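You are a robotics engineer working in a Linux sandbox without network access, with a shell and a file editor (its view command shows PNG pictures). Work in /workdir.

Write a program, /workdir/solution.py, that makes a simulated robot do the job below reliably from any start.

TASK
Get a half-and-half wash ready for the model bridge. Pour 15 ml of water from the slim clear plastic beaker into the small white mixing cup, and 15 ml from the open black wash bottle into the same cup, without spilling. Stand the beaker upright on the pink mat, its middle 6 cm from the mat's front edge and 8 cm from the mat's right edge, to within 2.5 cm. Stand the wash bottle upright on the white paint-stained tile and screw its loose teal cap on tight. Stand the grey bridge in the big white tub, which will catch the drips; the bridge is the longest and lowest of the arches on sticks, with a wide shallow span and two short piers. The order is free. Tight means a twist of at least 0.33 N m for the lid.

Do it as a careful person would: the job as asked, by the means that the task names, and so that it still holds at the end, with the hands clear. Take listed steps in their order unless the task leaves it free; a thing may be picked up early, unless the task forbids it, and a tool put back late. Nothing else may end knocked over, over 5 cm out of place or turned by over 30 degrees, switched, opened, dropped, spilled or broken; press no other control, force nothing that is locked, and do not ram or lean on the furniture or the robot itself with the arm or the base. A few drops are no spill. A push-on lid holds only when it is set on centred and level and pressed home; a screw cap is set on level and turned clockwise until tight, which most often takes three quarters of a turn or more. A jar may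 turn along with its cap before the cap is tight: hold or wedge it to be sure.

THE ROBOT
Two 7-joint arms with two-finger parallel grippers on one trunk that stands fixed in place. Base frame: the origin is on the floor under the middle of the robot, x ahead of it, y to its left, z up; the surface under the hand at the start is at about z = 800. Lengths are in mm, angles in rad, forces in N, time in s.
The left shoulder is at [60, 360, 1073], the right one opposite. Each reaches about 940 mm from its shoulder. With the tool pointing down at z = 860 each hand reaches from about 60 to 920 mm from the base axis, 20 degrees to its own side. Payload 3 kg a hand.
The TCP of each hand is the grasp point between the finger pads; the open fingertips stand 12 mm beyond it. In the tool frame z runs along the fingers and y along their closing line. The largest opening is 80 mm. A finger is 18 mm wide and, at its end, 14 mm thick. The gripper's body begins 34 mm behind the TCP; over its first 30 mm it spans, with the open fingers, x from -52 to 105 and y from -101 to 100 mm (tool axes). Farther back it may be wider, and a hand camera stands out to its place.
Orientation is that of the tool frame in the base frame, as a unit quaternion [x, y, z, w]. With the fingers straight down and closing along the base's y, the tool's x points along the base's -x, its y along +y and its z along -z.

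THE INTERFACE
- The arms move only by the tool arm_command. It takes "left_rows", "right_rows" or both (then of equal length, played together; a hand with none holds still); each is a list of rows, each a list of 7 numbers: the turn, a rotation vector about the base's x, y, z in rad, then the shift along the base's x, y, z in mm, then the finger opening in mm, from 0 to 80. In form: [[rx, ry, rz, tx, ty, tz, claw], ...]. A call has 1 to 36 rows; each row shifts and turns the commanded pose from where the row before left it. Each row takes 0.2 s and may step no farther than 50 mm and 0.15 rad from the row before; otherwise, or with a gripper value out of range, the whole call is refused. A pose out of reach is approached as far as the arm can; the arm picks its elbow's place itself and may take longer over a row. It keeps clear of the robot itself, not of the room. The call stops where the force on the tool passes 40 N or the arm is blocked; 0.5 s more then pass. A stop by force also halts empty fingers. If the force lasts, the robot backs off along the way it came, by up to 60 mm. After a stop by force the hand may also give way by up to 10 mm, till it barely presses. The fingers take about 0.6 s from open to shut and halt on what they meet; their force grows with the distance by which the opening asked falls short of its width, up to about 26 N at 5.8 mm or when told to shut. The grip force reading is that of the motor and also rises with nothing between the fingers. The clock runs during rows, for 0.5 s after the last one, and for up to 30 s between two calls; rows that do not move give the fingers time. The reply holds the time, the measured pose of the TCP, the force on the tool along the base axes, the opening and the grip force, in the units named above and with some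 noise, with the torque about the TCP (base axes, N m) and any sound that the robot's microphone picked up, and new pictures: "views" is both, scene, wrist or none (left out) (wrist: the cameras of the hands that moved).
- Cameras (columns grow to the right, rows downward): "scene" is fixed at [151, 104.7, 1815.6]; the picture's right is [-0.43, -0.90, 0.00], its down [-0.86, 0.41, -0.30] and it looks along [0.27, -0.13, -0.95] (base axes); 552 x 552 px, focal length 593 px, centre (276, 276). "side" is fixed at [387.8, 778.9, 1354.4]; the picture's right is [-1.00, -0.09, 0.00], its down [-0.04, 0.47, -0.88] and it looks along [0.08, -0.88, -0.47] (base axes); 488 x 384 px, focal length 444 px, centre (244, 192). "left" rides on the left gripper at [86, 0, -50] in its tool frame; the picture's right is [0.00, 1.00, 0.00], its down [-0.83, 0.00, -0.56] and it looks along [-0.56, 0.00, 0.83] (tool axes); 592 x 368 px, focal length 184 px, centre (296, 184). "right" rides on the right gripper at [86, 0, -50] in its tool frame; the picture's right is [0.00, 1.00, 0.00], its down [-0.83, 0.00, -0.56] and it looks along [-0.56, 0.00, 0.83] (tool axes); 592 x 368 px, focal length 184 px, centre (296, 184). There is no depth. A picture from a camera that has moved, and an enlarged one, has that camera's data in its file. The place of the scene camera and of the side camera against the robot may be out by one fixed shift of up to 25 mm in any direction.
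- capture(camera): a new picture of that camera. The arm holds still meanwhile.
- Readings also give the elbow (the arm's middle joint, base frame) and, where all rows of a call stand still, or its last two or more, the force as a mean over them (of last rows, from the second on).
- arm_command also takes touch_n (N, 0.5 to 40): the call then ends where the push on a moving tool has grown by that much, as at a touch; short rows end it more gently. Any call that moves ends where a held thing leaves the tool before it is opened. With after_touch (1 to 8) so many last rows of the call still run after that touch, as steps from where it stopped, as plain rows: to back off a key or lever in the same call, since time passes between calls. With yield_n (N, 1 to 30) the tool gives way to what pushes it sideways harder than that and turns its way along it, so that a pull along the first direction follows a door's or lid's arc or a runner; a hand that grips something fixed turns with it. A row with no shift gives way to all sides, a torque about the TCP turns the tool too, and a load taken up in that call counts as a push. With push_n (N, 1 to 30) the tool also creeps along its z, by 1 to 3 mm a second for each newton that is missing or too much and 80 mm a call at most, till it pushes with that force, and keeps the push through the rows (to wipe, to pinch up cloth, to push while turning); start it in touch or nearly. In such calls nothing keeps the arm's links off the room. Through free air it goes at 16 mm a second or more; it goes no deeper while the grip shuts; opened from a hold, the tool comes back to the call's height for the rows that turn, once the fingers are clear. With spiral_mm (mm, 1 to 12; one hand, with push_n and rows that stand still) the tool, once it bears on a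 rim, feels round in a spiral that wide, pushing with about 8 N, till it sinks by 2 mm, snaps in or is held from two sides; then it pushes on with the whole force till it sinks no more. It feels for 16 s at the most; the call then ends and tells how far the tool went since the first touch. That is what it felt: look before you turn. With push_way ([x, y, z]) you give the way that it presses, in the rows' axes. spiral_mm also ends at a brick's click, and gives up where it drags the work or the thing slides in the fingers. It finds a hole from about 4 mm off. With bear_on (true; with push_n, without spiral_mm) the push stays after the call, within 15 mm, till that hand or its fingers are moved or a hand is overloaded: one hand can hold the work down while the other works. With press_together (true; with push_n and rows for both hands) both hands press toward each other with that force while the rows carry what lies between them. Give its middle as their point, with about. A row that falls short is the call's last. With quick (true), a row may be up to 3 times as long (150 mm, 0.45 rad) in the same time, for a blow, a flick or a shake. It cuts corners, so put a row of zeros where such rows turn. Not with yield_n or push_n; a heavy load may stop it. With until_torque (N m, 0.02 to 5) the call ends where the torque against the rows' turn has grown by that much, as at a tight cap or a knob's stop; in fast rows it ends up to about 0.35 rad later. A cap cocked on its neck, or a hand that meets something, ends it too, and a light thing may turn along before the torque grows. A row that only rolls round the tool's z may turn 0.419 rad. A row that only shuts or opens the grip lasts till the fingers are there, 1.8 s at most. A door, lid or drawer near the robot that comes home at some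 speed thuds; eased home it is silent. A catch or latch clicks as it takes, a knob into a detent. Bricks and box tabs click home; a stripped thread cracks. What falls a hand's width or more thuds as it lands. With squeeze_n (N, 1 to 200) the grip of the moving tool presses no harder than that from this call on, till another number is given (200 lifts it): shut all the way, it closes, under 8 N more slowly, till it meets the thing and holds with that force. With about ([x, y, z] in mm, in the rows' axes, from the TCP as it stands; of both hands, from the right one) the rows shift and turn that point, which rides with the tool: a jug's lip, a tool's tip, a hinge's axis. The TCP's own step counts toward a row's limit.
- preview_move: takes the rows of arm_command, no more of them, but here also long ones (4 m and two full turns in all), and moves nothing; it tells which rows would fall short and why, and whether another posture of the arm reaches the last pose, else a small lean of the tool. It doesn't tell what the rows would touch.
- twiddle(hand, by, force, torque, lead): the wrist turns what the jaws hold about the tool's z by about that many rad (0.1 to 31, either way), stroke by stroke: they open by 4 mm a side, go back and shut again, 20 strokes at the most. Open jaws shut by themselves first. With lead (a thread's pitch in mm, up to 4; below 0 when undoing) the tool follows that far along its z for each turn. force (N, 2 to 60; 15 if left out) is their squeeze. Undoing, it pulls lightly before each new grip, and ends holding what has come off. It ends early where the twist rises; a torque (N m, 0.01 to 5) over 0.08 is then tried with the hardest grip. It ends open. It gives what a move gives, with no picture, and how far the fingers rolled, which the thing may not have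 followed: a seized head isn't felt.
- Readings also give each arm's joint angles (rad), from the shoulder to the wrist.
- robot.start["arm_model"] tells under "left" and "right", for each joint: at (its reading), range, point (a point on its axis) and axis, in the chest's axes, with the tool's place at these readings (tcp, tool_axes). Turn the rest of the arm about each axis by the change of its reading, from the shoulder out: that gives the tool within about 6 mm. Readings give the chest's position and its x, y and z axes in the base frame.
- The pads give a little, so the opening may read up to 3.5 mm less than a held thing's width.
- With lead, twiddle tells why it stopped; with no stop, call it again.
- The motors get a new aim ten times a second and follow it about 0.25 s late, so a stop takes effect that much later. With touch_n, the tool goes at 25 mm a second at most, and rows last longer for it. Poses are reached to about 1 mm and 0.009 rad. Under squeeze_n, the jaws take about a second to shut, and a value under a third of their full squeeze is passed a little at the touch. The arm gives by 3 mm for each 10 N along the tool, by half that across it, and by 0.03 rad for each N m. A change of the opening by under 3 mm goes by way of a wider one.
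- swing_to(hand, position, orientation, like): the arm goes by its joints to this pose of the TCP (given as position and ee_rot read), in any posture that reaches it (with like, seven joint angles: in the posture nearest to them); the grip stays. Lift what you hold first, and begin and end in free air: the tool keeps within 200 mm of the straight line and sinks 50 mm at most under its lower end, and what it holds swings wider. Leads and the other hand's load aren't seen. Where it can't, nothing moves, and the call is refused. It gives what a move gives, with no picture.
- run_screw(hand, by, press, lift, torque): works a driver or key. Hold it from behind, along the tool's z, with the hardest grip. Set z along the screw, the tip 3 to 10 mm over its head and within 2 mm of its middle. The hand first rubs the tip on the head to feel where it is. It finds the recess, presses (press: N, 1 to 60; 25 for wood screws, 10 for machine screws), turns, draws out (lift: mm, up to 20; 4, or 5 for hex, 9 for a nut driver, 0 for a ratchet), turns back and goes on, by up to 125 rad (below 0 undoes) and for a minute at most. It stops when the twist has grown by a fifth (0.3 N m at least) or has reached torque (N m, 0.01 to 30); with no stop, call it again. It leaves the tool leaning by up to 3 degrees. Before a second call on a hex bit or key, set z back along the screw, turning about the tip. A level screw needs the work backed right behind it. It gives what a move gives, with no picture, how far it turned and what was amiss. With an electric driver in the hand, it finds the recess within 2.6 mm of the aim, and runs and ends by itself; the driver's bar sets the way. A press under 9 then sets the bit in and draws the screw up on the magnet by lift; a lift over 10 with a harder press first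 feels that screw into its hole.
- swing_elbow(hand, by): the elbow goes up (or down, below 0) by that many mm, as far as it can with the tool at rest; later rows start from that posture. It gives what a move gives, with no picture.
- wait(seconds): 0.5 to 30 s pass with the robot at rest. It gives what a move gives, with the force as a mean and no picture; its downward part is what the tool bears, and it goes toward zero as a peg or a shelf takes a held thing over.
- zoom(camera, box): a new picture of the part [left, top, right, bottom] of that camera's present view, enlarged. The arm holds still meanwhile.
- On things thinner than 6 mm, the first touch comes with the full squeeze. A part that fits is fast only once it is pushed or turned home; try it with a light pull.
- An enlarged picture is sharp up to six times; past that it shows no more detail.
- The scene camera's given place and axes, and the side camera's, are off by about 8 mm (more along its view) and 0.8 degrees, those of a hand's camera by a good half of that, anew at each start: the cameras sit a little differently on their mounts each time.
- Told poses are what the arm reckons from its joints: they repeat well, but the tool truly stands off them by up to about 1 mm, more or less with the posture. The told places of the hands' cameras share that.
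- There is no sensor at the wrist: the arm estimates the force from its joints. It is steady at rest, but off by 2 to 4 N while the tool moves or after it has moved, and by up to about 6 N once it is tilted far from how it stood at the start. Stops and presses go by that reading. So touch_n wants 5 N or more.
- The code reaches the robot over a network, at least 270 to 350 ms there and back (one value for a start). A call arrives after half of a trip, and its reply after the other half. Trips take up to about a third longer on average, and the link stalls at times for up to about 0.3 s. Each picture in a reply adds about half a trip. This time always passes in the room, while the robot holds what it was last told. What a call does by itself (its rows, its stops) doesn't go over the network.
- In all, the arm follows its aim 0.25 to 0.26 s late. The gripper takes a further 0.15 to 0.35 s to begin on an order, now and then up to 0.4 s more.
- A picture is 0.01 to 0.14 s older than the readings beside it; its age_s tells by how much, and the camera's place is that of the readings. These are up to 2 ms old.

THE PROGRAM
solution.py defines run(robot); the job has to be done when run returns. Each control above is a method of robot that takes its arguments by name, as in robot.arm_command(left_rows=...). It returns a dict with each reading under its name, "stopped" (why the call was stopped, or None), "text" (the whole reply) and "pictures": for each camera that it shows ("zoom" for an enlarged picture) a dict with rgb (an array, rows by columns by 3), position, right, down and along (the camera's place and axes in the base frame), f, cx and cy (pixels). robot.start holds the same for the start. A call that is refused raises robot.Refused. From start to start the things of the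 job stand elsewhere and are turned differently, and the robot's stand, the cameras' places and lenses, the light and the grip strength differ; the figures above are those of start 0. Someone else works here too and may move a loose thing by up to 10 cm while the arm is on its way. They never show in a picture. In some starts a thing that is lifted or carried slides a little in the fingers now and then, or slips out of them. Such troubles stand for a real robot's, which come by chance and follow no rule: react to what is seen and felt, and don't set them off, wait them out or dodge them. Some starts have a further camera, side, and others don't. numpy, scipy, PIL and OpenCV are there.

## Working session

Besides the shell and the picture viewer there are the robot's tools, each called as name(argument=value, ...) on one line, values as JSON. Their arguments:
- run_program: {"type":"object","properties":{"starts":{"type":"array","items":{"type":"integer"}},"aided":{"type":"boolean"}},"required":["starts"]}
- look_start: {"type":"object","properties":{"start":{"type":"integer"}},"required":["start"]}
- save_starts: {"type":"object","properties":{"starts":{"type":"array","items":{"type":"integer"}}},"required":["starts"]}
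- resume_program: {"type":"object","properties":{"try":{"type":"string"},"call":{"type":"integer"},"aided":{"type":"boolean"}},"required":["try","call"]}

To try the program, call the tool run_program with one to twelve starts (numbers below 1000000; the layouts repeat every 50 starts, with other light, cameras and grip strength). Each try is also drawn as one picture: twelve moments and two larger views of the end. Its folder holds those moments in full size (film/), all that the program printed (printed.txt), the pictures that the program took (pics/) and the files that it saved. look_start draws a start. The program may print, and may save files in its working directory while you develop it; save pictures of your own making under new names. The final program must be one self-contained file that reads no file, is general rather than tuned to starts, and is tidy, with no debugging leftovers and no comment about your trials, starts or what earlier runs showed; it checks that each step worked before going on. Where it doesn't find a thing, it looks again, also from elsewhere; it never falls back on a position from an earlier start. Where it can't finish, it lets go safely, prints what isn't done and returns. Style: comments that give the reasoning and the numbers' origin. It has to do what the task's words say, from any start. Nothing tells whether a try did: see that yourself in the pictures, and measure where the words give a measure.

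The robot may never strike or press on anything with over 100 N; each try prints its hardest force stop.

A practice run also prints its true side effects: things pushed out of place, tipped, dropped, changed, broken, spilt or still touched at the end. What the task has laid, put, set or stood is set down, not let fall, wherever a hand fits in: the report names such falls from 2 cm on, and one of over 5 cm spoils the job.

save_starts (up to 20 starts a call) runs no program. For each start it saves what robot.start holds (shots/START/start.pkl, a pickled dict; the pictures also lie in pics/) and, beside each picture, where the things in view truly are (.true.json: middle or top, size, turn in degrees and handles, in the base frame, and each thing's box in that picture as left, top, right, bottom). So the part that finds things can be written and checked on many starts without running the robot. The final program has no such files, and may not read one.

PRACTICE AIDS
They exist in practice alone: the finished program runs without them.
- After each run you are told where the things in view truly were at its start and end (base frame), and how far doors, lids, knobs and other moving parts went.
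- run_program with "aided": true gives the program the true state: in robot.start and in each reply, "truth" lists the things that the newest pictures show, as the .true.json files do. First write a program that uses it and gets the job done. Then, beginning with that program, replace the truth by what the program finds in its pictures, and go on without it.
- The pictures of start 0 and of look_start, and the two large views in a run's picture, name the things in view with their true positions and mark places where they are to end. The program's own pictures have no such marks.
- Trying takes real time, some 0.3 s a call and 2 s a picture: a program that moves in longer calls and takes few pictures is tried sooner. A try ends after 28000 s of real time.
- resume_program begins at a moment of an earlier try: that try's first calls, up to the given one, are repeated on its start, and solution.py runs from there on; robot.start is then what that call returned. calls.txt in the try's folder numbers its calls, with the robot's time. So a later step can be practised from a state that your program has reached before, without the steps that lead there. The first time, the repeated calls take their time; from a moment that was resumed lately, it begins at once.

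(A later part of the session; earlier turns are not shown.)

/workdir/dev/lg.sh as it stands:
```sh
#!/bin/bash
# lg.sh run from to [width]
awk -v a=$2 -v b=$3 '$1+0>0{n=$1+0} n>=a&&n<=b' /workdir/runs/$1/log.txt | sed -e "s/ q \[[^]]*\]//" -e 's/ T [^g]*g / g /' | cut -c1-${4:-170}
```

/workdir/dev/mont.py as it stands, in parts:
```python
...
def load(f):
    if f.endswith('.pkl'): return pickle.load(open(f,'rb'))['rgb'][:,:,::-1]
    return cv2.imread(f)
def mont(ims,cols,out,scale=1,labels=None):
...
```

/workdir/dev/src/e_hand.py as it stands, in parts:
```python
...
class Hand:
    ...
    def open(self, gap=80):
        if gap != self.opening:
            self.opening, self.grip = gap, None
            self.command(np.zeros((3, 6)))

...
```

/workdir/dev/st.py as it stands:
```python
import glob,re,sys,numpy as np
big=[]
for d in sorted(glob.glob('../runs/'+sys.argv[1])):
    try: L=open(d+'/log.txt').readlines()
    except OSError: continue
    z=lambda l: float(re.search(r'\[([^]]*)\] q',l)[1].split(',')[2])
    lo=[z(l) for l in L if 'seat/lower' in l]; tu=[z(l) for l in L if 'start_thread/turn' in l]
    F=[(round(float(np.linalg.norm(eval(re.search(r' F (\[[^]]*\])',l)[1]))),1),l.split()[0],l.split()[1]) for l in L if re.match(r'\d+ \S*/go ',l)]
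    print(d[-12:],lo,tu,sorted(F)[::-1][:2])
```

run_program(starts=[181,192,177,193,194,195,196,198,199], aided=true)

```text
start 181: the program ran to its end; ended at 424 s after 190 calls; force stops 0; side effects: none; picture: runs/025_start181/film.png
truly, at the start (base frame, mm): water beaker middle [438.0, -460.0, 836.0], turned -29.0 degrees; mixing cup middle [428.0, -351.0, 821.0], turned -102.0 degrees; craft mat middle [900.0, -30.0, 792.0], turned -90.0 degrees; wash bottle middle [494.0, 17.0, 845.0], turned 8.0 degrees; palette tile middle [440.0, -165.0, 803.0], turned -64.0 degrees; low model bridge arch middle [871.0, 109.0, 810.0], turned -104.0 degrees; slop tub middle [453.0, 297.0, 840.0], turned 10.0 degrees; booth fan switch middle [806.0, 92.0, 1181.0], turned to -24.0 degrees (shut -24.0, open 24.0); booth light switch middle [820.0, 38.0, 1181.0], turned to 24.0 degrees (shut -24.0, open 24.0); left-hand brick wing wall middle [832.0, 274.0, 811.0], turned -121.0 degrees; left-hand stone wing wall middle [787.0, 335.0, 811.0], turned -85.0 degrees; left-hand brick wing wall middle [695.0, -224.0, 806.0], turned -87.0 degrees; right-hand brick wing wall middle [690.0, -154.0, 806.0], turned -93.0 degrees; right-hand stone wing wall middle [695.0, -82.0, 806.0], turned -88.0 degrees; lid middle [420.0, 120.0, 808.0], turned -90.0 degrees; stone tunnel portal middle [978.0, 205.0, 833.0], turned -92.0 degrees
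truly, at the end (base frame, mm): water beaker middle [660.0, -421.0, 838.0], turned -123.0 degrees; mixing cup middle [428.0, -351.0, 821.0], turned -102.0 degrees; craft mat middle [900.0, -30.0, 792.0], turned -90.0 degrees; wash bottle middle [440.0, -165.0, 852.0], turned -15.0 degrees; palette tile middle [440.0, -165.0, 803.0], turned -64.0 degrees; low model bridge arch middle [440.0, 340.0, 860.0], turned -121.0 degrees; slop tub middle [453.0, 297.0, 840.0], turned 10.0 degrees
truly, parts that move: booth fan switch turns from -24 (shut) to 24 (open) degrees: -24 at the start, -24 to -24 on the way, -24 at the end; booth light switch turns from -24 (shut) to 24 (open) degrees: 24 at the start, 24 to 24 on the way, 24 at the end; airbrush trigger slides from 0 (shut) to 4 (open) mm: -0 at the start, -0 to -0 on the way, -0 at the end
bo 71.7:5.4 | bo 76.4:13.9 | bo 75.4:13.8 | bo 76.3:14.8 | be 51.4:9.1 | be 53.8:12.5 | be 54.7:15.2 |

start 192: the program ran to its end; ended at 399 s after 181 calls; force stops 0; side effects: none; picture: runs/025_start192/film.png
truly, at the start (base frame, mm): water beaker middle [437.0, -431.0, 836.0], turned 89.0 degrees; mixing cup middle [496.0, -146.0, 821.0], turned -7.0 degrees; craft mat middle [850.0, 20.0, 792.0], turned -90.0 degrees; wash bottle middle [363.0, 109.0, 845.0], turned 108.0 degrees; palette tile middle [430.0, -13.0, 803.0], turned -171.0 degrees; low model bridge arch middle [821.0, 159.0, 810.0], turned -104.0 degrees; slop tub middle [351.0, 344.0, 840.0], turned 143.0 degrees; booth fan switch middle [756.0, 142.0, 1181.0], turned to -24.0 degrees (shut -24.0, open 24.0); booth light switch middle [770.0, 88.0, 1181.0], turned to 24.0 degrees (shut -24.0, open 24.0); left-hand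 brick wing wall middle [645.0, -174.0, 806.0], turned -87.0 degrees; flat paintbrush middle [705.0, -340.0, 806.0], turned 86.0 degrees; right-hand brick wing wall middle [640.0, -105.0, 806.0], turned -93.0 degrees; mixing cup middle [760.0, -390.0, 823.0], turned -70.0 degrees; left-hand brick wing wall middle [792.0, -188.0, 806.0], turned -92.0 degrees; right-hand stone wing wall middle [645.0, -32.0, 806.0], turned -88.0 degrees; right-hand stone wing wall middle [790.0, -123.0, 806.0], turned -87.0 degrees
truly, at the end (base frame, mm): water beaker middle [609.0, -369.0, 838.0], turned -60.0 degrees; mixing cup middle [496.0, -146.0, 821.0], turned -7.0 degrees; craft mat middle [850.0, 20.0, 792.0], turned -90.0 degrees; wash bottle middle [432.0, -14.0, 852.0], turned 147.0 degrees; palette tile middle [430.0, -13.0, 803.0], turned -171.0 degrees; low model bridge arch middle [305.0, 343.0, 860.0], turned -45.0 degrees; slop tub middle [351.0, 344.0, 840.0], turned 143.0 degrees; sponge middle [595.0, 650.0, 816.0]
truly, parts that move: booth fan switch turns from -24 (shut) to 24 (open) degrees: -24 at the start, -24 to -24 on the way, -24 at the end; booth light switch turns from -24 (shut) to 24 (open) degrees: 24 at the start, 24 to 24 on the way, 24 at the end; airbrush trigger slides from 0 (shut) to 4 (open) mm: -0 at the start, -0 to -0 on the way, -0 at the end
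bo 71.7:4.3 | bo 77.1:14.5 | be 51.4:4.5 | be 56.9:17.2 |

start 177: the program ran to its end; ended at 474 s after 214 calls; force stops 0; side effects: none; picture: runs/025_start177/film.png
truly, at the start (base frame, mm): water beaker middle [499.0, -345.0, 836.0], turned -55.0 degrees; mixing cup middle [377.0, -362.0, 821.0], turned 3.0 degrees; craft mat middle [850.0, 20.0, 792.0], turned -90.0 degrees; wash bottle middle [453.0, -97.0, 845.0], turned 5.0 degrees; palette tile middle [369.0, 11.0, 803.0], turned -18.0 degrees; low model bridge arch middle [821.0, 159.0, 810.0], turned -104.0 degrees; slop tub middle [448.0, 367.0, 840.0], turned 159.0 degrees; booth fan switch middle [756.0, 142.0, 1181.0], turned to -24.0 degrees (shut -24.0, open 24.0); booth light switch middle [770.0, 88.0, 1181.0], turned to 24.0 degrees (shut -24.0, open 24.0); flat paintbrush middle [705.0, -340.0, 806.0], turned 86.0 degrees; left-hand brick wing wall middle [645.0, -174.0, 806.0], turned -87.0 degrees; mixing cup middle [760.0, -390.0, 823.0], turned -70.0 degrees; right-hand brick wing wall middle [640.0, -104.0, 806.0], turned -93.0 degrees; left-hand brick wing wall middle [792.0, -188.0, 806.0], turned -92.0 degrees; lid middle [370.0, 170.0, 808.0], turned -90.0 degrees; right-hand stone wing wall middle [645.0, -32.0, 806.0], turned -88.0 degrees
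truly, at the end (base frame, mm): water beaker middle [609.0, -369.0, 838.0], turned 24.0 degrees; mixing cup middle [377.0, -362.0, 821.0], turned 3.0 degrees; craft mat middle [850.0, 20.0, 792.0], turned -90.0 degrees; wash bottle middle [369.0, 10.0, 852.0], turned 45.0 degrees; palette tile middle [369.0, 11.0, 803.0], turned -18.0 degrees; low model bridge arch middle [471.0, 331.0, 860.0], turned 75.0 degrees; slop tub middle [448.0, 367.0, 840.0], turned 159.0 degrees; sponge middle [595.0, 650.0, 816.0]
truly, parts that move: booth fan switch turns from -24 (shut) to 24 (open) degrees: -24 at the start, -24 to -24 on the way, -24 at the end; booth light switch turns from -24 (shut) to 24 (open) degrees: 24 at the start, 24 to 24 on the way, 24 at the end; airbrush trigger slides from 0 (shut) to 4 (open) mm: -0 at the start, -0 to -0 on the way, -0 at the end; small spray bottle trigger turns from 0 (shut) to 20 (open) degrees: -0 at the start, -0 to -0 on the way, -0 at the end
Trouble: the bottle has slipped out of the fingers
bo 71.7:5.2 | bo 76.5:14.5 | be 51.4:3.9 | be 57.4:14.5 |

start 193: the program ran to its end; ended at 418 s after 188 calls; force stops 0; side effects: none; picture: runs/025_start193/film.png
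truly, at the start (base frame, mm): water beaker middle [434.0, -357.0, 836.0], turned -38.0 degrees; mixing cup middle [329.0, -267.0, 821.0], turned 43.0 degrees; craft mat middle [850.0, 20.0, 792.0], turned -90.0 degrees; wash bottle middle [387.0, -82.0, 845.0], turned -53.0 degrees; palette tile middle [372.0, 49.0, 803.0], turned -63.0 degrees; low model bridge arch middle [821.0, 159.0, 810.0], turned -104.0 degrees; slop tub middle [452.0, 406.0, 840.0], turned -47.0 degrees; booth fan switch middle [756.0, 142.0, 1181.0], turned to -24.0 degrees (shut -24.0, open 24.0); booth light switch middle [770.0, 88.0, 1181.0], turned to 24.0 degrees (shut -24.0, open 24.0); lid middle [370.0, 170.0, 808.0], turned -90.0 degrees; left-hand brick wing wall middle [645.0, -174.0, 806.0], turned -87.0 degrees; flat paintbrush middle [705.0, -340.0, 806.0], turned 86.0 degrees; mixing cup middle [760.0, -390.0, 823.0], turned -70.0 degrees; right-hand brick wing wall middle [640.0, -104.0, 806.0], turned -93.0 degrees; right-hand stone wing wall middle [645.0, -32.0, 806.0], turned -88.0 degrees; left-hand brick wing wall middle [792.0, -188.0, 806.0], turned -92.0 degrees
truly, at the end (base frame, mm): water beaker middle [610.0, -368.0, 838.0], turned -142.0 degrees; mixing cup middle [329.0, -267.0, 821.0], turned 43.0 degrees; craft mat middle [850.0, 20.0, 792.0], turned -90.0 degrees; wash bottle middle [370.0, 49.0, 852.0], turned -61.0 degrees; palette tile middle [372.0, 49.0, 803.0], turned -63.0 degrees; low model bridge arch middle [483.0, 379.0, 860.0], turned 92.0 degrees; slop tub middle [452.0, 406.0, 840.0], turned -47.0 degrees; sponge middle [595.0, 650.0, 816.0]
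truly, parts that move: booth fan switch turns from -24 (shut) to 24 (open) degrees: -24 at the start, -24 to -24 on the way, -24 at the end; booth light switch turns from -24 (shut) to 24 (open) degrees: 24 at the start, 24 to 24 on the way, 24 at the end; airbrush trigger slides from 0 (shut) to 4 (open) mm: -0 at the start, -0 to -0 on the way, -0 at the end; small spray bottle trigger turns from 0 (shut) to 20 (open) degrees: -0 at the start, -0 to -0 on the way, -0 at the end
bo 71.7:7.4 | bo 75.0:14.0 | bo 74.2:14.4 | be 51.4:6.7 | be 55.4:12.9 | be 55.5:13.9 | be 56.1:14.6 |

start 194: the program ran to its end; ended at 426 s after 187 calls; force stops 0; side effects: none; picture: runs/025_start194/film.png
truly, at the start (base frame, mm): water beaker middle [444.0, -267.0, 836.0], turned -43.0 degrees; mixing cup middle [368.0, -367.0, 821.0], turned 135.0 degrees; craft mat middle [900.0, -30.0, 792.0], turned -90.0 degrees; wash bottle middle [502.0, -118.0, 845.0], turned -10.0 degrees; palette tile middle [535.0, 75.0, 805.0], turned -147.0 degrees; low model bridge arch middle [871.0, 109.0, 810.0], turned -104.0 degrees; slop tub middle [387.0, 329.0, 840.0], turned 163.0 degrees; booth fan switch middle [806.0, 92.0, 1181.0], turned to -24.0 degrees (shut -24.0, open 24.0); booth light switch middle [820.0, 38.0, 1181.0], turned to 24.0 degrees (shut -24.0, open 24.0); right-hand stone wing wall middle [695.0, -82.0, 806.0], turned -88.0 degrees; lid middle [420.0, 120.0, 808.0], turned -90.0 degrees; left-hand brick wing wall middle [832.0, 274.0, 811.0], turned -121.0 degrees; left-hand stone wing wall middle [787.0, 335.0, 811.0], turned -85.0 degrees; right-hand brick wing wall middle [690.0, -154.0, 806.0], turned -93.0 degrees; left-hand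 brick wing wall middle [695.0, -224.0, 806.0], turned -87.0 degrees
truly, at the end (base frame, mm): water beaker middle [659.0, -419.0, 838.0], turned -133.0 degrees; mixing cup middle [368.0, -367.0, 821.0], turned 135.0 degrees; craft mat middle [900.0, -30.0, 792.0], turned -90.0 degrees; wash bottle middle [536.0, 56.0, 853.0], turned 2.0 degrees; palette tile middle [535.0, 75.0, 805.0], turned -147.0 degrees; low model bridge arch middle [359.0, 297.0, 860.0], turned 1.0 degrees; slop tub middle [387.0, 329.0, 840.0], turned 163.0 degrees
truly, parts that move: booth fan switch turns from -24 (shut) to 24 (open) degrees: -24 at the start, -24 to -24 on the way, -24 at the end; booth light switch turns from -24 (shut) to 24 (open) degrees: 24 at the start, 24 to 24 on the way, 24 at the end; airbrush trigger slides from 0 (shut) to 4 (open) mm: -0 at the start, -0 to -0 on the way, -0 at the end; small spray bottle trigger turns from 0 (shut) to 20 (open) degrees: -0 at the start, -0 to -0 on the way, -0 at the end
bo 71.7:7.4 | bo 75.0:14.2 | be 51.4:4.2 | be 57.1:14.2 |

start 195: the program ran to its end; ended at 467 s after 203 calls; force stops 0; side effects: none; picture: runs/025_start195/film.png
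truly, at the start (base frame, mm): water beaker middle [543.0, -317.0, 836.0], turned 173.0 degrees; mixing cup middle [414.0, -124.0, 821.0], turned -131.0 degrees; craft mat middle [900.0, 70.0, 792.0], turned -90.0 degrees; wash bottle middle [566.0, -212.0, 845.0], turned 154.0 degrees; palette tile middle [464.0, 60.0, 803.0], turned 177.0 degrees; low model bridge arch middle [871.0, 209.0, 810.0], turned -104.0 degrees; slop tub middle [433.0, 387.0, 840.0], turned 42.0 degrees; booth fan switch middle [806.0, 192.0, 1181.0], turned to -24.0 degrees (shut -24.0, open 24.0); booth light switch middle [820.0, 138.0, 1181.0], turned to 24.0 degrees (shut -24.0, open 24.0); lid middle [420.0, 220.0, 808.0], turned -90.0 degrees; flat paintbrush middle [755.0, -290.0, 806.0], turned 86.0 degrees; right-hand stone wing wall middle [695.0, 18.0, 806.0], turned -88.0 degrees; left-hand brick wing wall middle [695.0, -124.0, 806.0], turned -87.0 degrees; left-hand brick wing wall middle [832.0, 374.0, 811.0], turned -121.0 degrees; left-hand stone wing wall middle [787.0, 435.0, 811.0], turned -85.0 degrees; mixing cup middle [810.0, -340.0, 823.0], turned -70.0 degrees
truly, at the end (base frame, mm): water beaker middle [660.0, -317.0, 838.0], turned 127.0 degrees; mixing cup middle [414.0, -124.0, 821.0], turned -131.0 degrees; craft mat middle [900.0, 70.0, 792.0], turned -90.0 degrees; wash bottle middle [527.0, -188.0, 845.0], turned 89.0 degrees; palette tile middle [464.0, 60.0, 803.0], turned 177.0 degrees; low model bridge arch middle [457.0, 347.0, 860.0], turned 73.0 degrees; slop tub middle [433.0, 387.0, 840.0], turned 42.0 degrees
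truly, parts that move: booth fan switch turns from -24 (shut) to 24 (open) degrees: -24 at the start, -24 to -24 on the way, -24 at the end; booth light switch turns from -24 (shut) to 24 (open) degrees: 24 at the start, 24 to 24 on the way, 24 at the end; top bench drawer unit drawer slides from 0 (shut) to 475 (open) mm: 0 at the start, 0 to 0 on the way, 0 at the end; airbrush trigger slides from 0 (shut) to 4 (open) mm: -0 at the start, -0 to -0 on the way, -0 at the end; small spray bottle trigger turns from 0 (shut) to 20 (open) degrees: -0 at the start, -0 to -0 on the way, -0 at the end
bo 71.7:6.4 | bo 75.6:13.2 | bo 75.4:14.8 | be 51.4:4.0 | be 57.3:17.3 | Trouble: the cap has slid in the fingers
Trouble: the capped bottle is not where it was
Trouble: something was moved while a hand reached for the capped bottle
Trouble: no hand has room for the next moves
Trouble: the capped bottle is not in sight
Not done: cap the bottle and stand it on the tile

start 196: the program ran to its end; ended at 452 s after 190 calls; force stops 0; side effects: none; picture: runs/025_start196/film.png
truly, at the start (base frame, mm): water beaker middle [389.0, -371.0, 836.0], turned -112.0 degrees; mixing cup middle [279.0, -158.0, 821.0], turned 63.0 degrees; craft mat middle [800.0, 70.0, 792.0], turned -90.0 degrees; wash bottle middle [456.0, 95.0, 845.0], turned -117.0 degrees; palette tile middle [302.0, 106.0, 803.0], turned -137.0 degrees; low model bridge arch middle [772.0, 209.0, 810.0], turned -104.0 degrees; slop tub middle [294.0, 418.0, 840.0], turned 132.0 degrees; booth fan switch middle [706.0, 192.0, 1181.0], turned to -24.0 degrees (shut -24.0, open 24.0); booth light switch middle [720.0, 138.0, 1181.0], turned to 24.0 degrees (shut -24.0, open 24.0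); left-hand brick wing wall middle [595.0, -124.0, 806.0], turned -87.0 degrees; right-hand brick wing wall middle [590.0, -55.0, 806.0], turned -93.0 degrees; flat paintbrush middle [655.0, -290.0, 806.0], turned 86.0 degrees; right-hand stone wing wall middle [595.0, 18.0, 806.0], turned -88.0 degrees; lid middle [320.0, 220.0, 808.0], turned -90.0 degrees; mixing cup middle [710.0, -340.0, 823.0], turned -70.0 degrees; left-hand brick wing wall middle [742.0, -138.0, 806.0], turned -92.0 degrees
truly, at the end (base frame, mm): water beaker middle [561.0, -321.0, 838.0], turned 38.0 degrees; mixing cup middle [279.0, -158.0, 821.0], turned 63.0 degrees; craft mat middle [800.0, 70.0, 792.0], turned -90.0 degrees; wash bottle middle [313.0, 101.0, 852.0], turned -88.0 degrees; palette tile middle [302.0, 106.0, 803.0], turned -137.0 degrees; low model bridge arch middle [266.0, 386.0, 860.0], turned 1.0 degrees; slop tub middle [294.0, 418.0, 840.0], turned 132.0 degrees; sponge middle [545.0, 700.0, 816.0]; small spray bottle trigger middle [601.0, 900.0, 980.0], turned to -0.0 degrees (shut 0.0, open 20.0); small spray bottle middle [570.0, 900.0, 912.0], turned 180.0 degrees
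truly, parts that move: booth fan switch turns from -24 (shut) to 24 (open) degrees: -24 at the start, -24 to -24 on the way, -24 at the end; booth light switch turns from -24 (shut) to 24 (open) degrees: 24 at the start, 24 to 24 on the way, 24 at the end; airbrush trigger slides from 0 (shut) to 4 (open) mm: -0 at the start, -0 to -0 on the way, -0 at the end; small spray bottle trigger turns from 0 (shut) to 20 (open) degrees: -0 at the start, -0 to -0 on the way, -0 at the end
bo 71.7:7.4 | bo 75.0:12.5 | bo 75.6:12.3 | bo 77.1:12.3 | bo 78.6:14.6 | be 51.4:6.2 | be 55.7:13.2 | be 55.5:15.4 |

start 198: the program ran to its end; ended at 617 s after 270 calls; force stops 1, the hardest at 40 N; side effects: wash pot/cap is still touched; picture: runs/025_start198/film.png
truly, at the start (base frame, mm): water beaker middle [469.0, -429.0, 836.0], turned -62.0 degrees; mixing cup middle [445.0, -23.0, 821.0], turned 113.0 degrees; craft mat middle [800.0, 70.0, 792.0], turned -90.0 degrees; wash bottle middle [309.0, -60.0, 845.0], turned -90.0 degrees; palette tile middle [432.0, 94.0, 805.0], turned -54.0 degrees; low model bridge arch middle [772.0, 209.0, 810.0], turned -104.0 degrees; slop tub middle [361.0, 319.0, 840.0], turned -164.0 degrees; booth fan switch middle [706.0, 192.0, 1181.0], turned to -24.0 degrees (shut -24.0, open 24.0); booth light switch middle [720.0, 138.0, 1181.0], turned to 24.0 degrees (shut -24.0, open 24.0); flat paintbrush middle [655.0, -290.0, 806.0], turned 86.0 degrees; left-hand brick wing wall middle [595.0, -124.0, 806.0], turned -87.0 degrees; mixing cup middle [710.0, -340.0, 823.0], turned -70.0 degrees; right-hand brick wing wall middle [590.0, -55.0, 806.0], turned -93.0 degrees; left-hand brick wing wall middle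 [742.0, -138.0, 806.0], turned -92.0 degrees; lid middle [320.0, 220.0, 808.0], turned -90.0 degrees; right-hand stone wing wall middle [595.0, 18.0, 806.0], turned -88.0 degrees
truly, at the end (base frame, mm): water beaker middle [561.0, -318.0, 838.0], turned 148.0 degrees; mixing cup middle [445.0, -23.0, 821.0], turned 113.0 degrees; craft mat middle [800.0, 70.0, 792.0], turned -90.0 degrees; wash bottle middle [297.0, -78.0, 845.0], turned -78.0 degrees; palette tile middle [432.0, 94.0, 805.0], turned -54.0 degrees; low model bridge arch middle [331.0, 287.0, 860.0], turned 0.0 degrees; slop tub middle [361.0, 319.0, 840.0], turned -163.0 degrees
truly, parts that move: booth fan switch turns from -24 (shut) to 24 (open) degrees: -24 at the start, -24 to -24 on the way, -24 at the end; booth light switch turns from -24 (shut) to 24 (open) degrees: 24 at the start, 24 to 24 on the way, 24 at the end; airbrush trigger slides from 0 (shut) to 4 (open) mm: -0 at the start, -0 to -0 on the way, -0 at the end; small spray bottle trigger turns from 0 (shut) to 20 (open) degrees: -0 at the start, -0 to -0 on the way, -0 at the end
bo 71.7:6.4 | bo 75.6:14.8 | be 51.4:5.3 | be 56.3:14.2 | Trouble: the cap has slid in the fingers
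Trouble: the capped bottle is not where it was
Trouble: the capped bottle is not in sight
Trouble: the capped bottle is not in sight
Trouble: the capped bottle is not in sight
Trouble: the bridge has slipped out of the fingers
Not done: cap the bottle and stand it on the tile

start 199: the program ran to its end; ended at 408 s after 183 calls; force stops 0; side effects: none; picture: runs/025_start199/film.png
truly, at the start (base frame, mm): water beaker middle [288.0, -387.0, 836.0], turned -120.0 degrees; mixing cup middle [352.0, -278.0, 821.0], turned 42.0 degrees; craft mat middle [800.0, 20.0, 792.0], turned -90.0 degrees; wash bottle middle [395.0, -184.0, 845.0], turned 29.0 degrees; palette tile middle [434.0, 55.0, 803.0], turned -100.0 degrees; low model bridge arch middle [771.0, 159.0, 810.0], turned -104.0 degrees; slop tub middle [422.0, 461.0, 840.0], turned 77.0 degrees; booth light switch middle [720.0, 88.0, 1181.0], turned to 24.0 degrees (shut -24.0, open 24.0); booth fan switch middle [706.0, 142.0, 1181.0], turned to -24.0 degrees (shut -24.0, open 24.0); left-hand brick wing wall middle [595.0, -174.0, 806.0], turned -87.0 degrees; flat paintbrush middle [655.0, -340.0, 806.0], turned 86.0 degrees; right-hand brick wing wall middle [590.0, -105.0, 806.0], turned -93.0 degrees; right-hand stone wing wall middle [595.0, -32.0, 806.0], turned -88.0 degrees; mixing cup middle [710.0, -390.0, 823.0], turned -70.0 degrees; left-hand stone wing wall middle [739.0, -27.0, 806.0], turned -94.0 degrees
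truly, at the end (base frame, mm): water beaker middle [561.0, -370.0, 838.0], turned 15.0 degrees; mixing cup middle [352.0, -278.0, 821.0], turned 42.0 degrees; craft mat middle [800.0, 20.0, 792.0], turned -90.0 degrees; wash bottle middle [434.0, 56.0, 852.0], turned -124.0 degrees; palette tile middle [434.0, 55.0, 803.0], turned -100.0 degrees; low model bridge arch middle [383.0, 467.0, 860.0], turned -59.0 degrees; slop tub middle [424.0, 460.0, 840.0], turned 77.0 degrees; small spray bottle trigger middle [601.0, 850.0, 980.0], turned to -0.0 degrees (shut 0.0, open 20.0); sponge middle [545.0, 650.0, 816.0]; small spray bottle middle [570.0, 850.0, 912.0], turned 180.0 degrees; airbrush trigger middle [617.0, 550.0, 893.0], slid to -0.0 (shut 0.0, open 4.0)
truly, parts that move: booth light switch turns from -24 (shut) to 24 (open) degrees: 24 at the start, 24 to 24 on the way, 24 at the end; booth fan switch turns from -24 (shut) to 24 (open) degrees: -24 at the start, -24 to -24 on the way, -24 at the end; airbrush trigger slides from 0 (shut) to 4 (open) mm: -0 at the start, -0 to -0 on the way, -0 at the end; small spray bottle trigger turns from 0 (shut) to 20 (open) degrees: -0 at the start, -0 to -0 on the way, -0 at the end
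bo 71.7:7.0 | bo 75.3:14.0 | bo 74.4:14.2 | be 51.4:5.1 | be 56.5:13.3 | be 56.0:14.2 |
```

```bash
cd /workdir/dev; python3 st.py '025*'; for s in 195 198; do n=$(grep -m1 "seat" ../runs/025_start$s/log.txt | cut -d' ' -f1); bash lg.sh 025_start$s $((n-8)) $((n+13)) 210; echo; done
```

```text
025_start177 [898.0] [896.8] [(3.6, '111', 'pour_water/set_down/go'), (3.5, '128', 'start_thread/seat/go')]
025_start181 [894.9] [893.3] [(4.2, '138', 'close_bottle/tighten/go'), (4.1, '111', 'close_bottle/start_thread/go')]
025_start192 [895.6] [893.8] [(6.9, '55', 'fetch/take/go'), (5.4, '61', 'fetch/take/go')]
025_start193 [895.0] [893.8] [(4.8, '64', 'fetch/take/go'), (3.7, '84', 'pour_water/pour/go')]
025_start194 [894.8] [893.1] [(3.9, '61', 'fetch/take/go'), (3.8, '62', 'pour_water/pour/go')]
025_start195 [907.2] [899.6] [(5.0, '78', 'pour_water/set_down/go'), (4.6, '81', 'pour_water/set_down/go')]
025_start196 [894.9] [893.5] [(5.6, '140', 'close_bottle/tighten/go'), (5.5, '116', 'close_bottle/tighten/go')]
025_start198 [907.9] [900.5] [(4.6, '159', 'survey/tour/go'), (4.5, '208', 'draw_bridge_out/set_down/go')]
025_start199 [895.2] [893.8] [(5.3, '166', 'stand_bridge/take/go'), (5.0, '168', 'stand_bridge/take/go')]
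88 take/look/picture l 
    search cap 1 25 [419.9 220.  800. ] 0 1.00 err [-0.1  0. ]
89 fetch/take/go l 202.1 [459.5, 259.3, 889.8] F [-1.1, -0.6, -1.0] g 61.9 0.0 
90 take/look/picture l 
    search cap 1 25 [420.1 220.2 800. ] 0 1.00 err [0.1 0.2]
91 fetch/take/go l 205.2 [419.8, 219.8, 814.7] F [0.3, 0.4, 0.4] g 61.9 0.2 
92 fetch/take/shut l 207.2 [419.9, 219.9, 814.3] F [-0.3, -0.3, 0.7] g 32.9 30.8 
93 fetch/take/go l 209.8 [420.0, 220.0, 939.2] F [0.2, -0.2, -1.4] g 32.5 29.7  CAP[420 220 931]-87.0/1
    plan left ['sight', 'meet'] 20 0.2s [[195.0, 0.0], [90.0, 0.0]]
94 close_bottle/start_thread/go l 213.5 [596.9, -161.7, 939.5] F [1.5, 0.6, 0.3] g 32.5 29.5  CAP[ 597 -162  929]-115.0/1
95 start_thread/look/picture l  HELD [-0.3 -0.7 -4. ] tilt 1/-0
    search bottle 1 25 [ 530.1 -179.2  800. ] 0 1.00 err [0.1 1.8]
96 start_thread/seat/go l 215.8 [528.5, -180.4, 919.5] F [0.0, -1.2, 0.4] g 32.5 29.6  CAP[ 528 -180  909]-116.0/1
97 start_thread/seat/go l 217.9 [519.6, -184.3, 916.3] F [1.2, -1.0, -0.6] g 32.5 29.6  CAP[ 522 -183  906]-114.0/15
98 close_bottle/start_thread/seat l 222.5 [528.6, -182.0, 908.6] F [-2.4, 0.3, 14.4] g 32.5 29.5  BOTTLE[ 532 -181  845]129.0/2 CAP[ 529 -182  898]-115.0/0
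99 start_thread/seat/lower l 224.1 [528.7, -182.7, 907.2] F [-1.5, -1.3, -0.5] g 32.5 29.8 stopped in row 4 (left hand): touch BOTTLE[ 530 -181  845]129.0/0 CAP[ 529 -182  898]-114.0/9
100 close_bottle/start_thread/turn l 227.0 [528.6, -182.2, 899.6] F [0.9, -0.6, 8.3] g 32.5 30.4  BOTTLE[ 528 -185  846]92.0/3 CAP[ 528 -183  890]110.0/9
101 close_bottle/start_thread/go l 228.8 [528.4, -181.3, 914.5] F [1.4, -1.2, -1.2] g 32.5 30.3  BOTTLE[ 527 -188  845]89.0/0 CAP[ 528 -182  905]111.0/9
102 close_bottle/start_thread/go l 230.2 [528.8, -181.9, 919.4] F [1.5, 0.5, -0.1] g 32.5 30.1  CAP[ 528 -182  910]110.0/8
103 close_bottle/start_thread/picture l  HELD [ -6.7  -1.6 -25.9] tilt 0/-0
104 recover/go l 232.5 [528.7, -182.1, 960.3] F [1.2, 0.1, -1.8] g 32.5 29.8  CAP[ 528 -183  951]110.0/8
    plan left ['above'] 3 0.1s [[45.0, 0.0]]
105 recover/set_down/go l 234.5 [528.5, -210.0, 998.0] F [0.6, 0.5, -1.8] g 32.5 30.6  CAP[ 528 -210  988]96.0/9
106 recover/set_down/lower l 240.5 [529.1, -209.9, 909.8] F [1.5, 0.8, 1.1] g 32.5 29.8 stopped in row 26 (left hand): touch CAP[ 528 -210  900]95.0/9
107 recover/set_down/open l 242.4 [529.0, -209.8, 909.8] F [1.5, 0.9, -1.0] g 62.6 0.1  CAP[ 520 -392  808]-125.0/180
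108 recover/set_down/go l 244.2 [528.7, -210.1, 998.3] F [-0.2, 0.1, -1.2] g 62.6 0.0 
109 recover/open l 246.0 [528.8, -210.1, 998.0] F [0.0, 0.4, -1.2] g 80.1 0.1 
    plan left ['home'] 4 0.0s [[180.0, 10.0]]

101 take/look/picture l 
    search cap 1 25 [280.8  58.4 800. ] 0 1.00 err [ 0.8 -0.6]
    search tile 1 25 [432.7  93.9 800. ] 36 1.00 err [ 0.7 -0.1]
102 fetch/take/go l 235.5 [308.3, 10.1, 889.0] F [-0.4, -0.2, -0.4] g 61.7 0.1 
103 take/look/picture l 
    search cap 1 25 [281.  58. 800.] 0 1.00 err [ 1. -1.]
    search tile 1 25 [433.8  94.3 800. ] 36 1.00 err [1.8 0.3]
104 fetch/take/go l 238.7 [281.1, 58.1, 814.9] F [0.5, 0.1, -0.8] g 61.7 0.0 
105 fetch/take/shut l 240.8 [281.1, 58.0, 814.9] F [0.2, -0.2, -0.9] g 32.5 37.8 
106 fetch/take/go l 244.1 [280.7, 57.8, 939.4] F [1.2, -2.5, -0.9] g 32.5 38.2  CAP[280  58 932]15.0/0
    plan left ['sight', 'meet'] 16 0.1s [[180.0, 0.0], [90.0, 0.0]]
107 close_bottle/start_thread/go l 247.1 [366.3, -75.2, 939.2] F [-1.2, 0.0, -0.5] g 32.5 36.9  CAP[364 -76 928]77.0/0
108 start_thread/look/picture l  HELD [ 2.3  0.9 -4.7] tilt 0/-0
    search bottle 1 25 [297.3 -75.8 800. ] 0 1.00 err [ 0.3 -0.8]
109 start_thread/seat/go l 249.5 [296.8, -75.9, 919.4] F [1.3, -0.3, -0.4] g 32.5 37.4  CAP[295 -76 908]77.0/0
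110 start_thread/seat/go l 251.5 [288.4, -75.2, 915.9] F [1.0, -1.8, 0.3] g 32.5 37.9  CAP[289 -76 905]77.0/16
111 close_bottle/start_thread/seat l 256.1 [299.2, -77.4, 908.9] F [1.4, 2.7, 16.6] g 32.5 37.2  BOTTLE[299 -77 846]-75.0/4 CAP[298 -78 898]78.0/2
112 start_thread/seat/lower l 257.6 [298.1, -76.8, 907.9] F [-0.6, -0.9, 1.5] g 32.5 37.3 stopped in row 3 (left hand): touch BOTTLE[297 -76 845]-75.0/1 CAP[297 -77 897]77.0/7
113 close_bottle/start_thread/turn l 260.5 [298.6, -77.4, 900.5] F [-0.2, 1.1, 7.2] g 32.3 37.4  BOTTLE[298 -78 845]-78.0/0 CAP[298 -77 890]-58.0/6
114 close_bottle/start_thread/go l 262.3 [298.3, -77.2, 916.5] F [1.7, -1.2, 0.5] g 32.3 37.3  CAP[298 -77 905]-57.0/6
115 close_bottle/start_thread/go l 263.7 [297.8, -77.1, 920.6] F [1.0, -0.8, 0.4] g 32.3 38.1  CAP[297 -77 910]-58.0/6
116 close_bottle/start_thread/picture l  HELD [ -1.5  -0.1 -27.1] tilt 0/-0
117 recover/go l 265.8 [297.5, -76.5, 960.0] F [-1.5, -0.9, -1.5] g 32.3 37.5  CAP[297 -77 949]-58.0/6
    plan left ['above'] 3 0.1s [[60.0, 0.0]]
118 recover/set_down/go l 267.7 [297.0, -75.4, 998.6] F [-0.2, 0.3, -2.4] g 32.3 37.1  CAP[297 -75 987]-43.0/7
119 recover/set_down/lower l 273.6 [296.4, -76.0, 909.7] F [1.4, 0.2, 3.5] g 32.3 37.2 stopped in row 25 (left hand): touch CAP[296 -76 899]-42.0/6
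120 recover/set_down/open l 275.4 [296.4, -75.9, 909.6] F [1.1, 0.3, 1.5] g 62.2 0.1  CAP[113 188 757]93.0/92
121 recover/set_down/go l 277.3 [296.4, -74.3, 998.1] F [-0.4, -0.3, 1.2] g 62.2 0.0  CAP[110 246 757]-88.0/89
122 recover/open l 279.0 [296.5, -74.3, 998.0] F [-0.6, -0.2, 1.4] g 80.1 0.1 
    plan left ['home'] 2 0.0s [[240.0, 10.0]]
```

```bash
cd /workdir/dev; cat pv.py mont.py; grep -H "start_thread/picture\|start_thread/look/picture" ../runs/02[145]*/log.txt | sed 's/.*runs.//; s/.log.txt:/ /' | cut -c1-110
```

```text
import pickle,sys,glob,cv2
from mont import mont
ims=[]
for tag in sys.argv[2:]:
    s,n=tag.split('/'); d=sorted(glob.glob('../runs/*_start%s/p%s.pkl'%(s,n)))[-1]; P=pickle.load(open(d,'rb'))
    ims.append(cv2.resize(P['rgb'][:,:,::-1],(592,368)))
mont(ims,int(sys.argv[1]),'../v/p.png',1,sys.argv[2:])
import sys,pickle,numpy as np,cv2,glob
def load(f):
    if f.endswith('.pkl'): return pickle.load(open(f,'rb'))['rgb'][:,:,::-1]
    return cv2.imread(f)
def mont(ims,cols,out,scale=1,labels=None):
    ims=[cv2.resize(np.ascontiguousarray(i),None,fx=scale,fy=scale,interpolation=cv2.INTER_AREA if scale<1 else cv2.INTER_CUBIC) if scale!=1 else i for i in ims]
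    h=max(i.shape[0] for i in ims); w=max(i.shape[1] for i in ims)
    rows=(len(ims)+cols-1)//cols
    W=np.zeros((h*rows,w*cols,3),np.uint8)
    for k,i in enumerate(ims):
        if i.ndim==2: i=np.dstack([i]*3)
        W[h*(k//cols):h*(k//cols)+i.shape[0],w*(k%cols):w*(k%cols)+i.shape[1]]=i
        if labels: cv2.putText(W,str(labels[k]),(w*(k%cols)+3,h*(k//cols)+13),0,0.45,(0,255,255),1)
    cv2.imwrite(out,W)
if __name__=='__main__':
    out,cols,scale=sys.argv[1],int(sys.argv[2]),float(sys.argv[3])
    fs=sys.argv[4:]
    mont([load(f) for f in fs],cols,'/workdir/v/'+out+'.png',scale,[f.split('/')[-1][:-4] for f in fs])
021_start169 90 start_thread/look/picture l  HELD [-1.1  0.   0.2] tilt 0/0
021_start169 108 close_bottle/start_thread/picture l  HELD [-5.6  2.4  2.3] tilt 3/-0
021_start170 92 start_thread/look/picture l  HELD [ 1.4 -0.9 -0. ] tilt 0/-0
021_start170 110 close_bottle/start_thread/picture l  HELD [3.5 0.3 0.2] tilt 1/-0
021_start171 92 start_thread/look/picture l  HELD [-0.7 -0.   0.3] tilt 0/0
021_start171 110 close_bottle/start_thread/picture l  HELD [0.8 0.5 0.5] tilt 1/-0
021_start173 93 start_thread/look/picture l  HELD [0.2 0.2 0.6] tilt 0/0
021_start173 95 start_thread/look/picture l  HELD [0.6 0.2 1.1] tilt 0/0
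021_start173 112 close_bottle/start_thread/picture l  HELD [-6.2  2.4  2.5] tilt 4/-0
021_start174 158 start_thread/look/picture l  HELD [-1.1 -0.   0.4] tilt 0/-0
021_start174 176 close_bottle/start_thread/picture l  HELD [-1.3  0.3 -1. ] tilt 0/-0
021_start175 96 start_thread/look/picture l  HELD [-0.5 -0.5  0. ] tilt 0/-0
021_start175 114 close_bottle/start_thread/picture l  HELD [ 3.6 -2.5  1.5] tilt 4/0
021_start176 92 start_thread/look/picture l  HELD [ 0.9 -0.5 -0.3] tilt 0/-0
021_start176 110 close_bottle/start_thread/picture l  HELD [-0.5 -0.3  0.7] tilt 0/-0
021_start177 91 start_thread/look/picture l  HELD [ 0.7 -0.7 -1.6] tilt 0/0
021_start177 121 close_bottle/start_thread/picture l  HELD [-2.8 -0.8 -2.3] tilt 2/0
021_start178 92 start_thread/look/picture l  HELD [-0.1 -0.2  0.1] tilt 1/0
021_start178 110 close_bottle/start_thread/picture l  HELD [ 6.1 -1.4  1.1] tilt 2/-1
021_start179 88 start_thread/look/picture l  HELD [-1.1 -0.3  0.6] tilt 0/-0
021_start179 106 close_bottle/start_thread/picture l  HELD [-0.1 -0.5  0.7] tilt 0/-0
024_start180 91 start_thread/look/picture l  HELD [ 0.1 -0.3 -0.2] tilt 0/-0
024_start180 99 close_bottle/start_thread/picture l  HELD [-0.3  0.8 -0.4] tilt 0/0
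024_start182 103 start_thread/look/picture l  HELD [ 0.8 -0.  -1. ] tilt 0/-0
024_start182 111 close_bottle/start_thread/picture l  HELD [ 0.7  0.1 -0.1] tilt 0/-0
024_start183 93 start_thread/look/picture l  HELD [ 0.7 -0.2  0.8] tilt 0/0
024_start183 101 close_bottle/start_thread/picture l  HELD [ 0.8 -0.3 -0.1] tilt 0/0
024_start184 91 start_thread/look/picture l  HELD [ 1.2  0.8 -0.1] tilt 0/-0
024_start184 99 close_bottle/start_thread/picture l  HELD [ 2.  -1.3 -0.3] tilt 0/0
024_start187 87 start_thread/look/picture l  HELD [-0.6 -0.   0.5] tilt 0/0
024_start187 95 close_bottle/start_thread/picture l  HELD [ 0.3 -0.8 -0.2] tilt 0/-0
024_start188 94 start_thread/look/picture l  HELD [ 1.6 -0.1 -1.9] tilt 1/-0
024_start188 102 close_bottle/start_thread/picture l  HELD [ 1.3 -0.5 -2.4] tilt 0/-0
024_start189 93 start_thread/look/picture l  HELD [ 1.4 -0.2 -0. ] tilt 0/-0
024_start189 101 close_bottle/start_thread/picture l  HELD [ 1.4 -0.1 -0.2] tilt 0/-0
024_start190 90 start_thread/look/picture l  HELD [ 0.6 -0.2 -0.2] tilt 0/-0
024_start190 97 close_bottle/start_thread/picture l  HELD [ 0.3  0.7 -0.4] tilt 1/-0
024_start192 89 start_thread/look/picture l  HELD [ 1.  -0.2 -5.5] tilt 0/-0
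025_start177 127 start_thread/look/picture l  HELD [-0.3  0.3 -2.3] tilt 1/-0
025_start177 135 close_bottle/start_thread/picture l  HELD [ 0.1 -0.1 -3.4] tilt 1/0
025_start181 102 start_thread/look/picture l  HELD [ 0.9  0.4 -0.2] tilt 0/0
025_start181 110 close_bottle/start_thread/picture l  HELD [ 0.6 -0.5  0.4] tilt 0/0
025_start192 93 start_thread/look/picture l  HELD [ 0.1 -0.6 -0. ] tilt 0/-0
025_start192 101 close_bottle/start_thread/picture l  HELD [ 0.3  0.1 -0.4] tilt 0/0
025_start193 102 start_thread/look/picture l  HELD [-2.2 -0.7 -0.3] tilt 0/-0
025_start193 110 close_bottle/start_thread/picture l  HELD [-0.1 -0.8 -0.4] tilt 0/0
025_start194 93 start_thread/look/picture l  HELD [-0.  -0.1  0.2] tilt 1/0
025_start194 101 close_bottle/start_thread/picture l  HELD [-0.2  0.3  0.3] tilt 1/-0
025_start195 95 start_thread/look/picture l  HELD [-0.3 -0.7 -4. ] tilt 1/-0
025_start195 103 close_bottle/start_thread/picture l  HELD [ -6.7  -1.6 -25.9] tilt 0/-0
025_start196 104 start_thread/look/picture r  HELD [ 1.  -0.1 -0. ] tilt 0/-0
025_start196 112 close_bottle/start_thread/picture r  HELD [ 0.9 -0.  -0.4] tilt 0/1
025_start198 108 start_thread/look/picture l  HELD [ 2.3  0.9 -4.7] tilt 0/-0
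025_start198 116 close_bottle/start_thread/picture l  HELD [ -1.5  -0.1 -27.1] tilt 0/-0
025_start199 98 start_thread/look/picture l  HELD [-1.4 -0.   0.2] tilt 0/0
025_start199 106 close_bottle/start_thread/picture l  HELD [-1.6 -0.  -0.5] tilt 0/0
```

```bash
cd /workdir/dev; cat > pc.py <<'E'
import pickle,sys,glob,cv2
from mont import mont
ims=[]; l,t,r,b=map(int,sys.argv[2].split(','))
for tag in sys.argv[4:]:
    s,n=tag.split('/'); d=sorted(glob.glob('../runs/*%s/p%s.pkl'%(s,n)))[-1]; P=pickle.load(open(d,'rb'))
    ims.append(P['rgb'][t:b,l:r,::-1])
mont(ims,int(sys.argv[1]),'../v/p.png',float(sys.argv[3]),sys.argv[4:])
E
python3 pc.py 4 226,130,366,310 2.5 195/103 198/116 199/106 196/112 195/095 198/108 199/098 196/104
```

```text
(no output)
```

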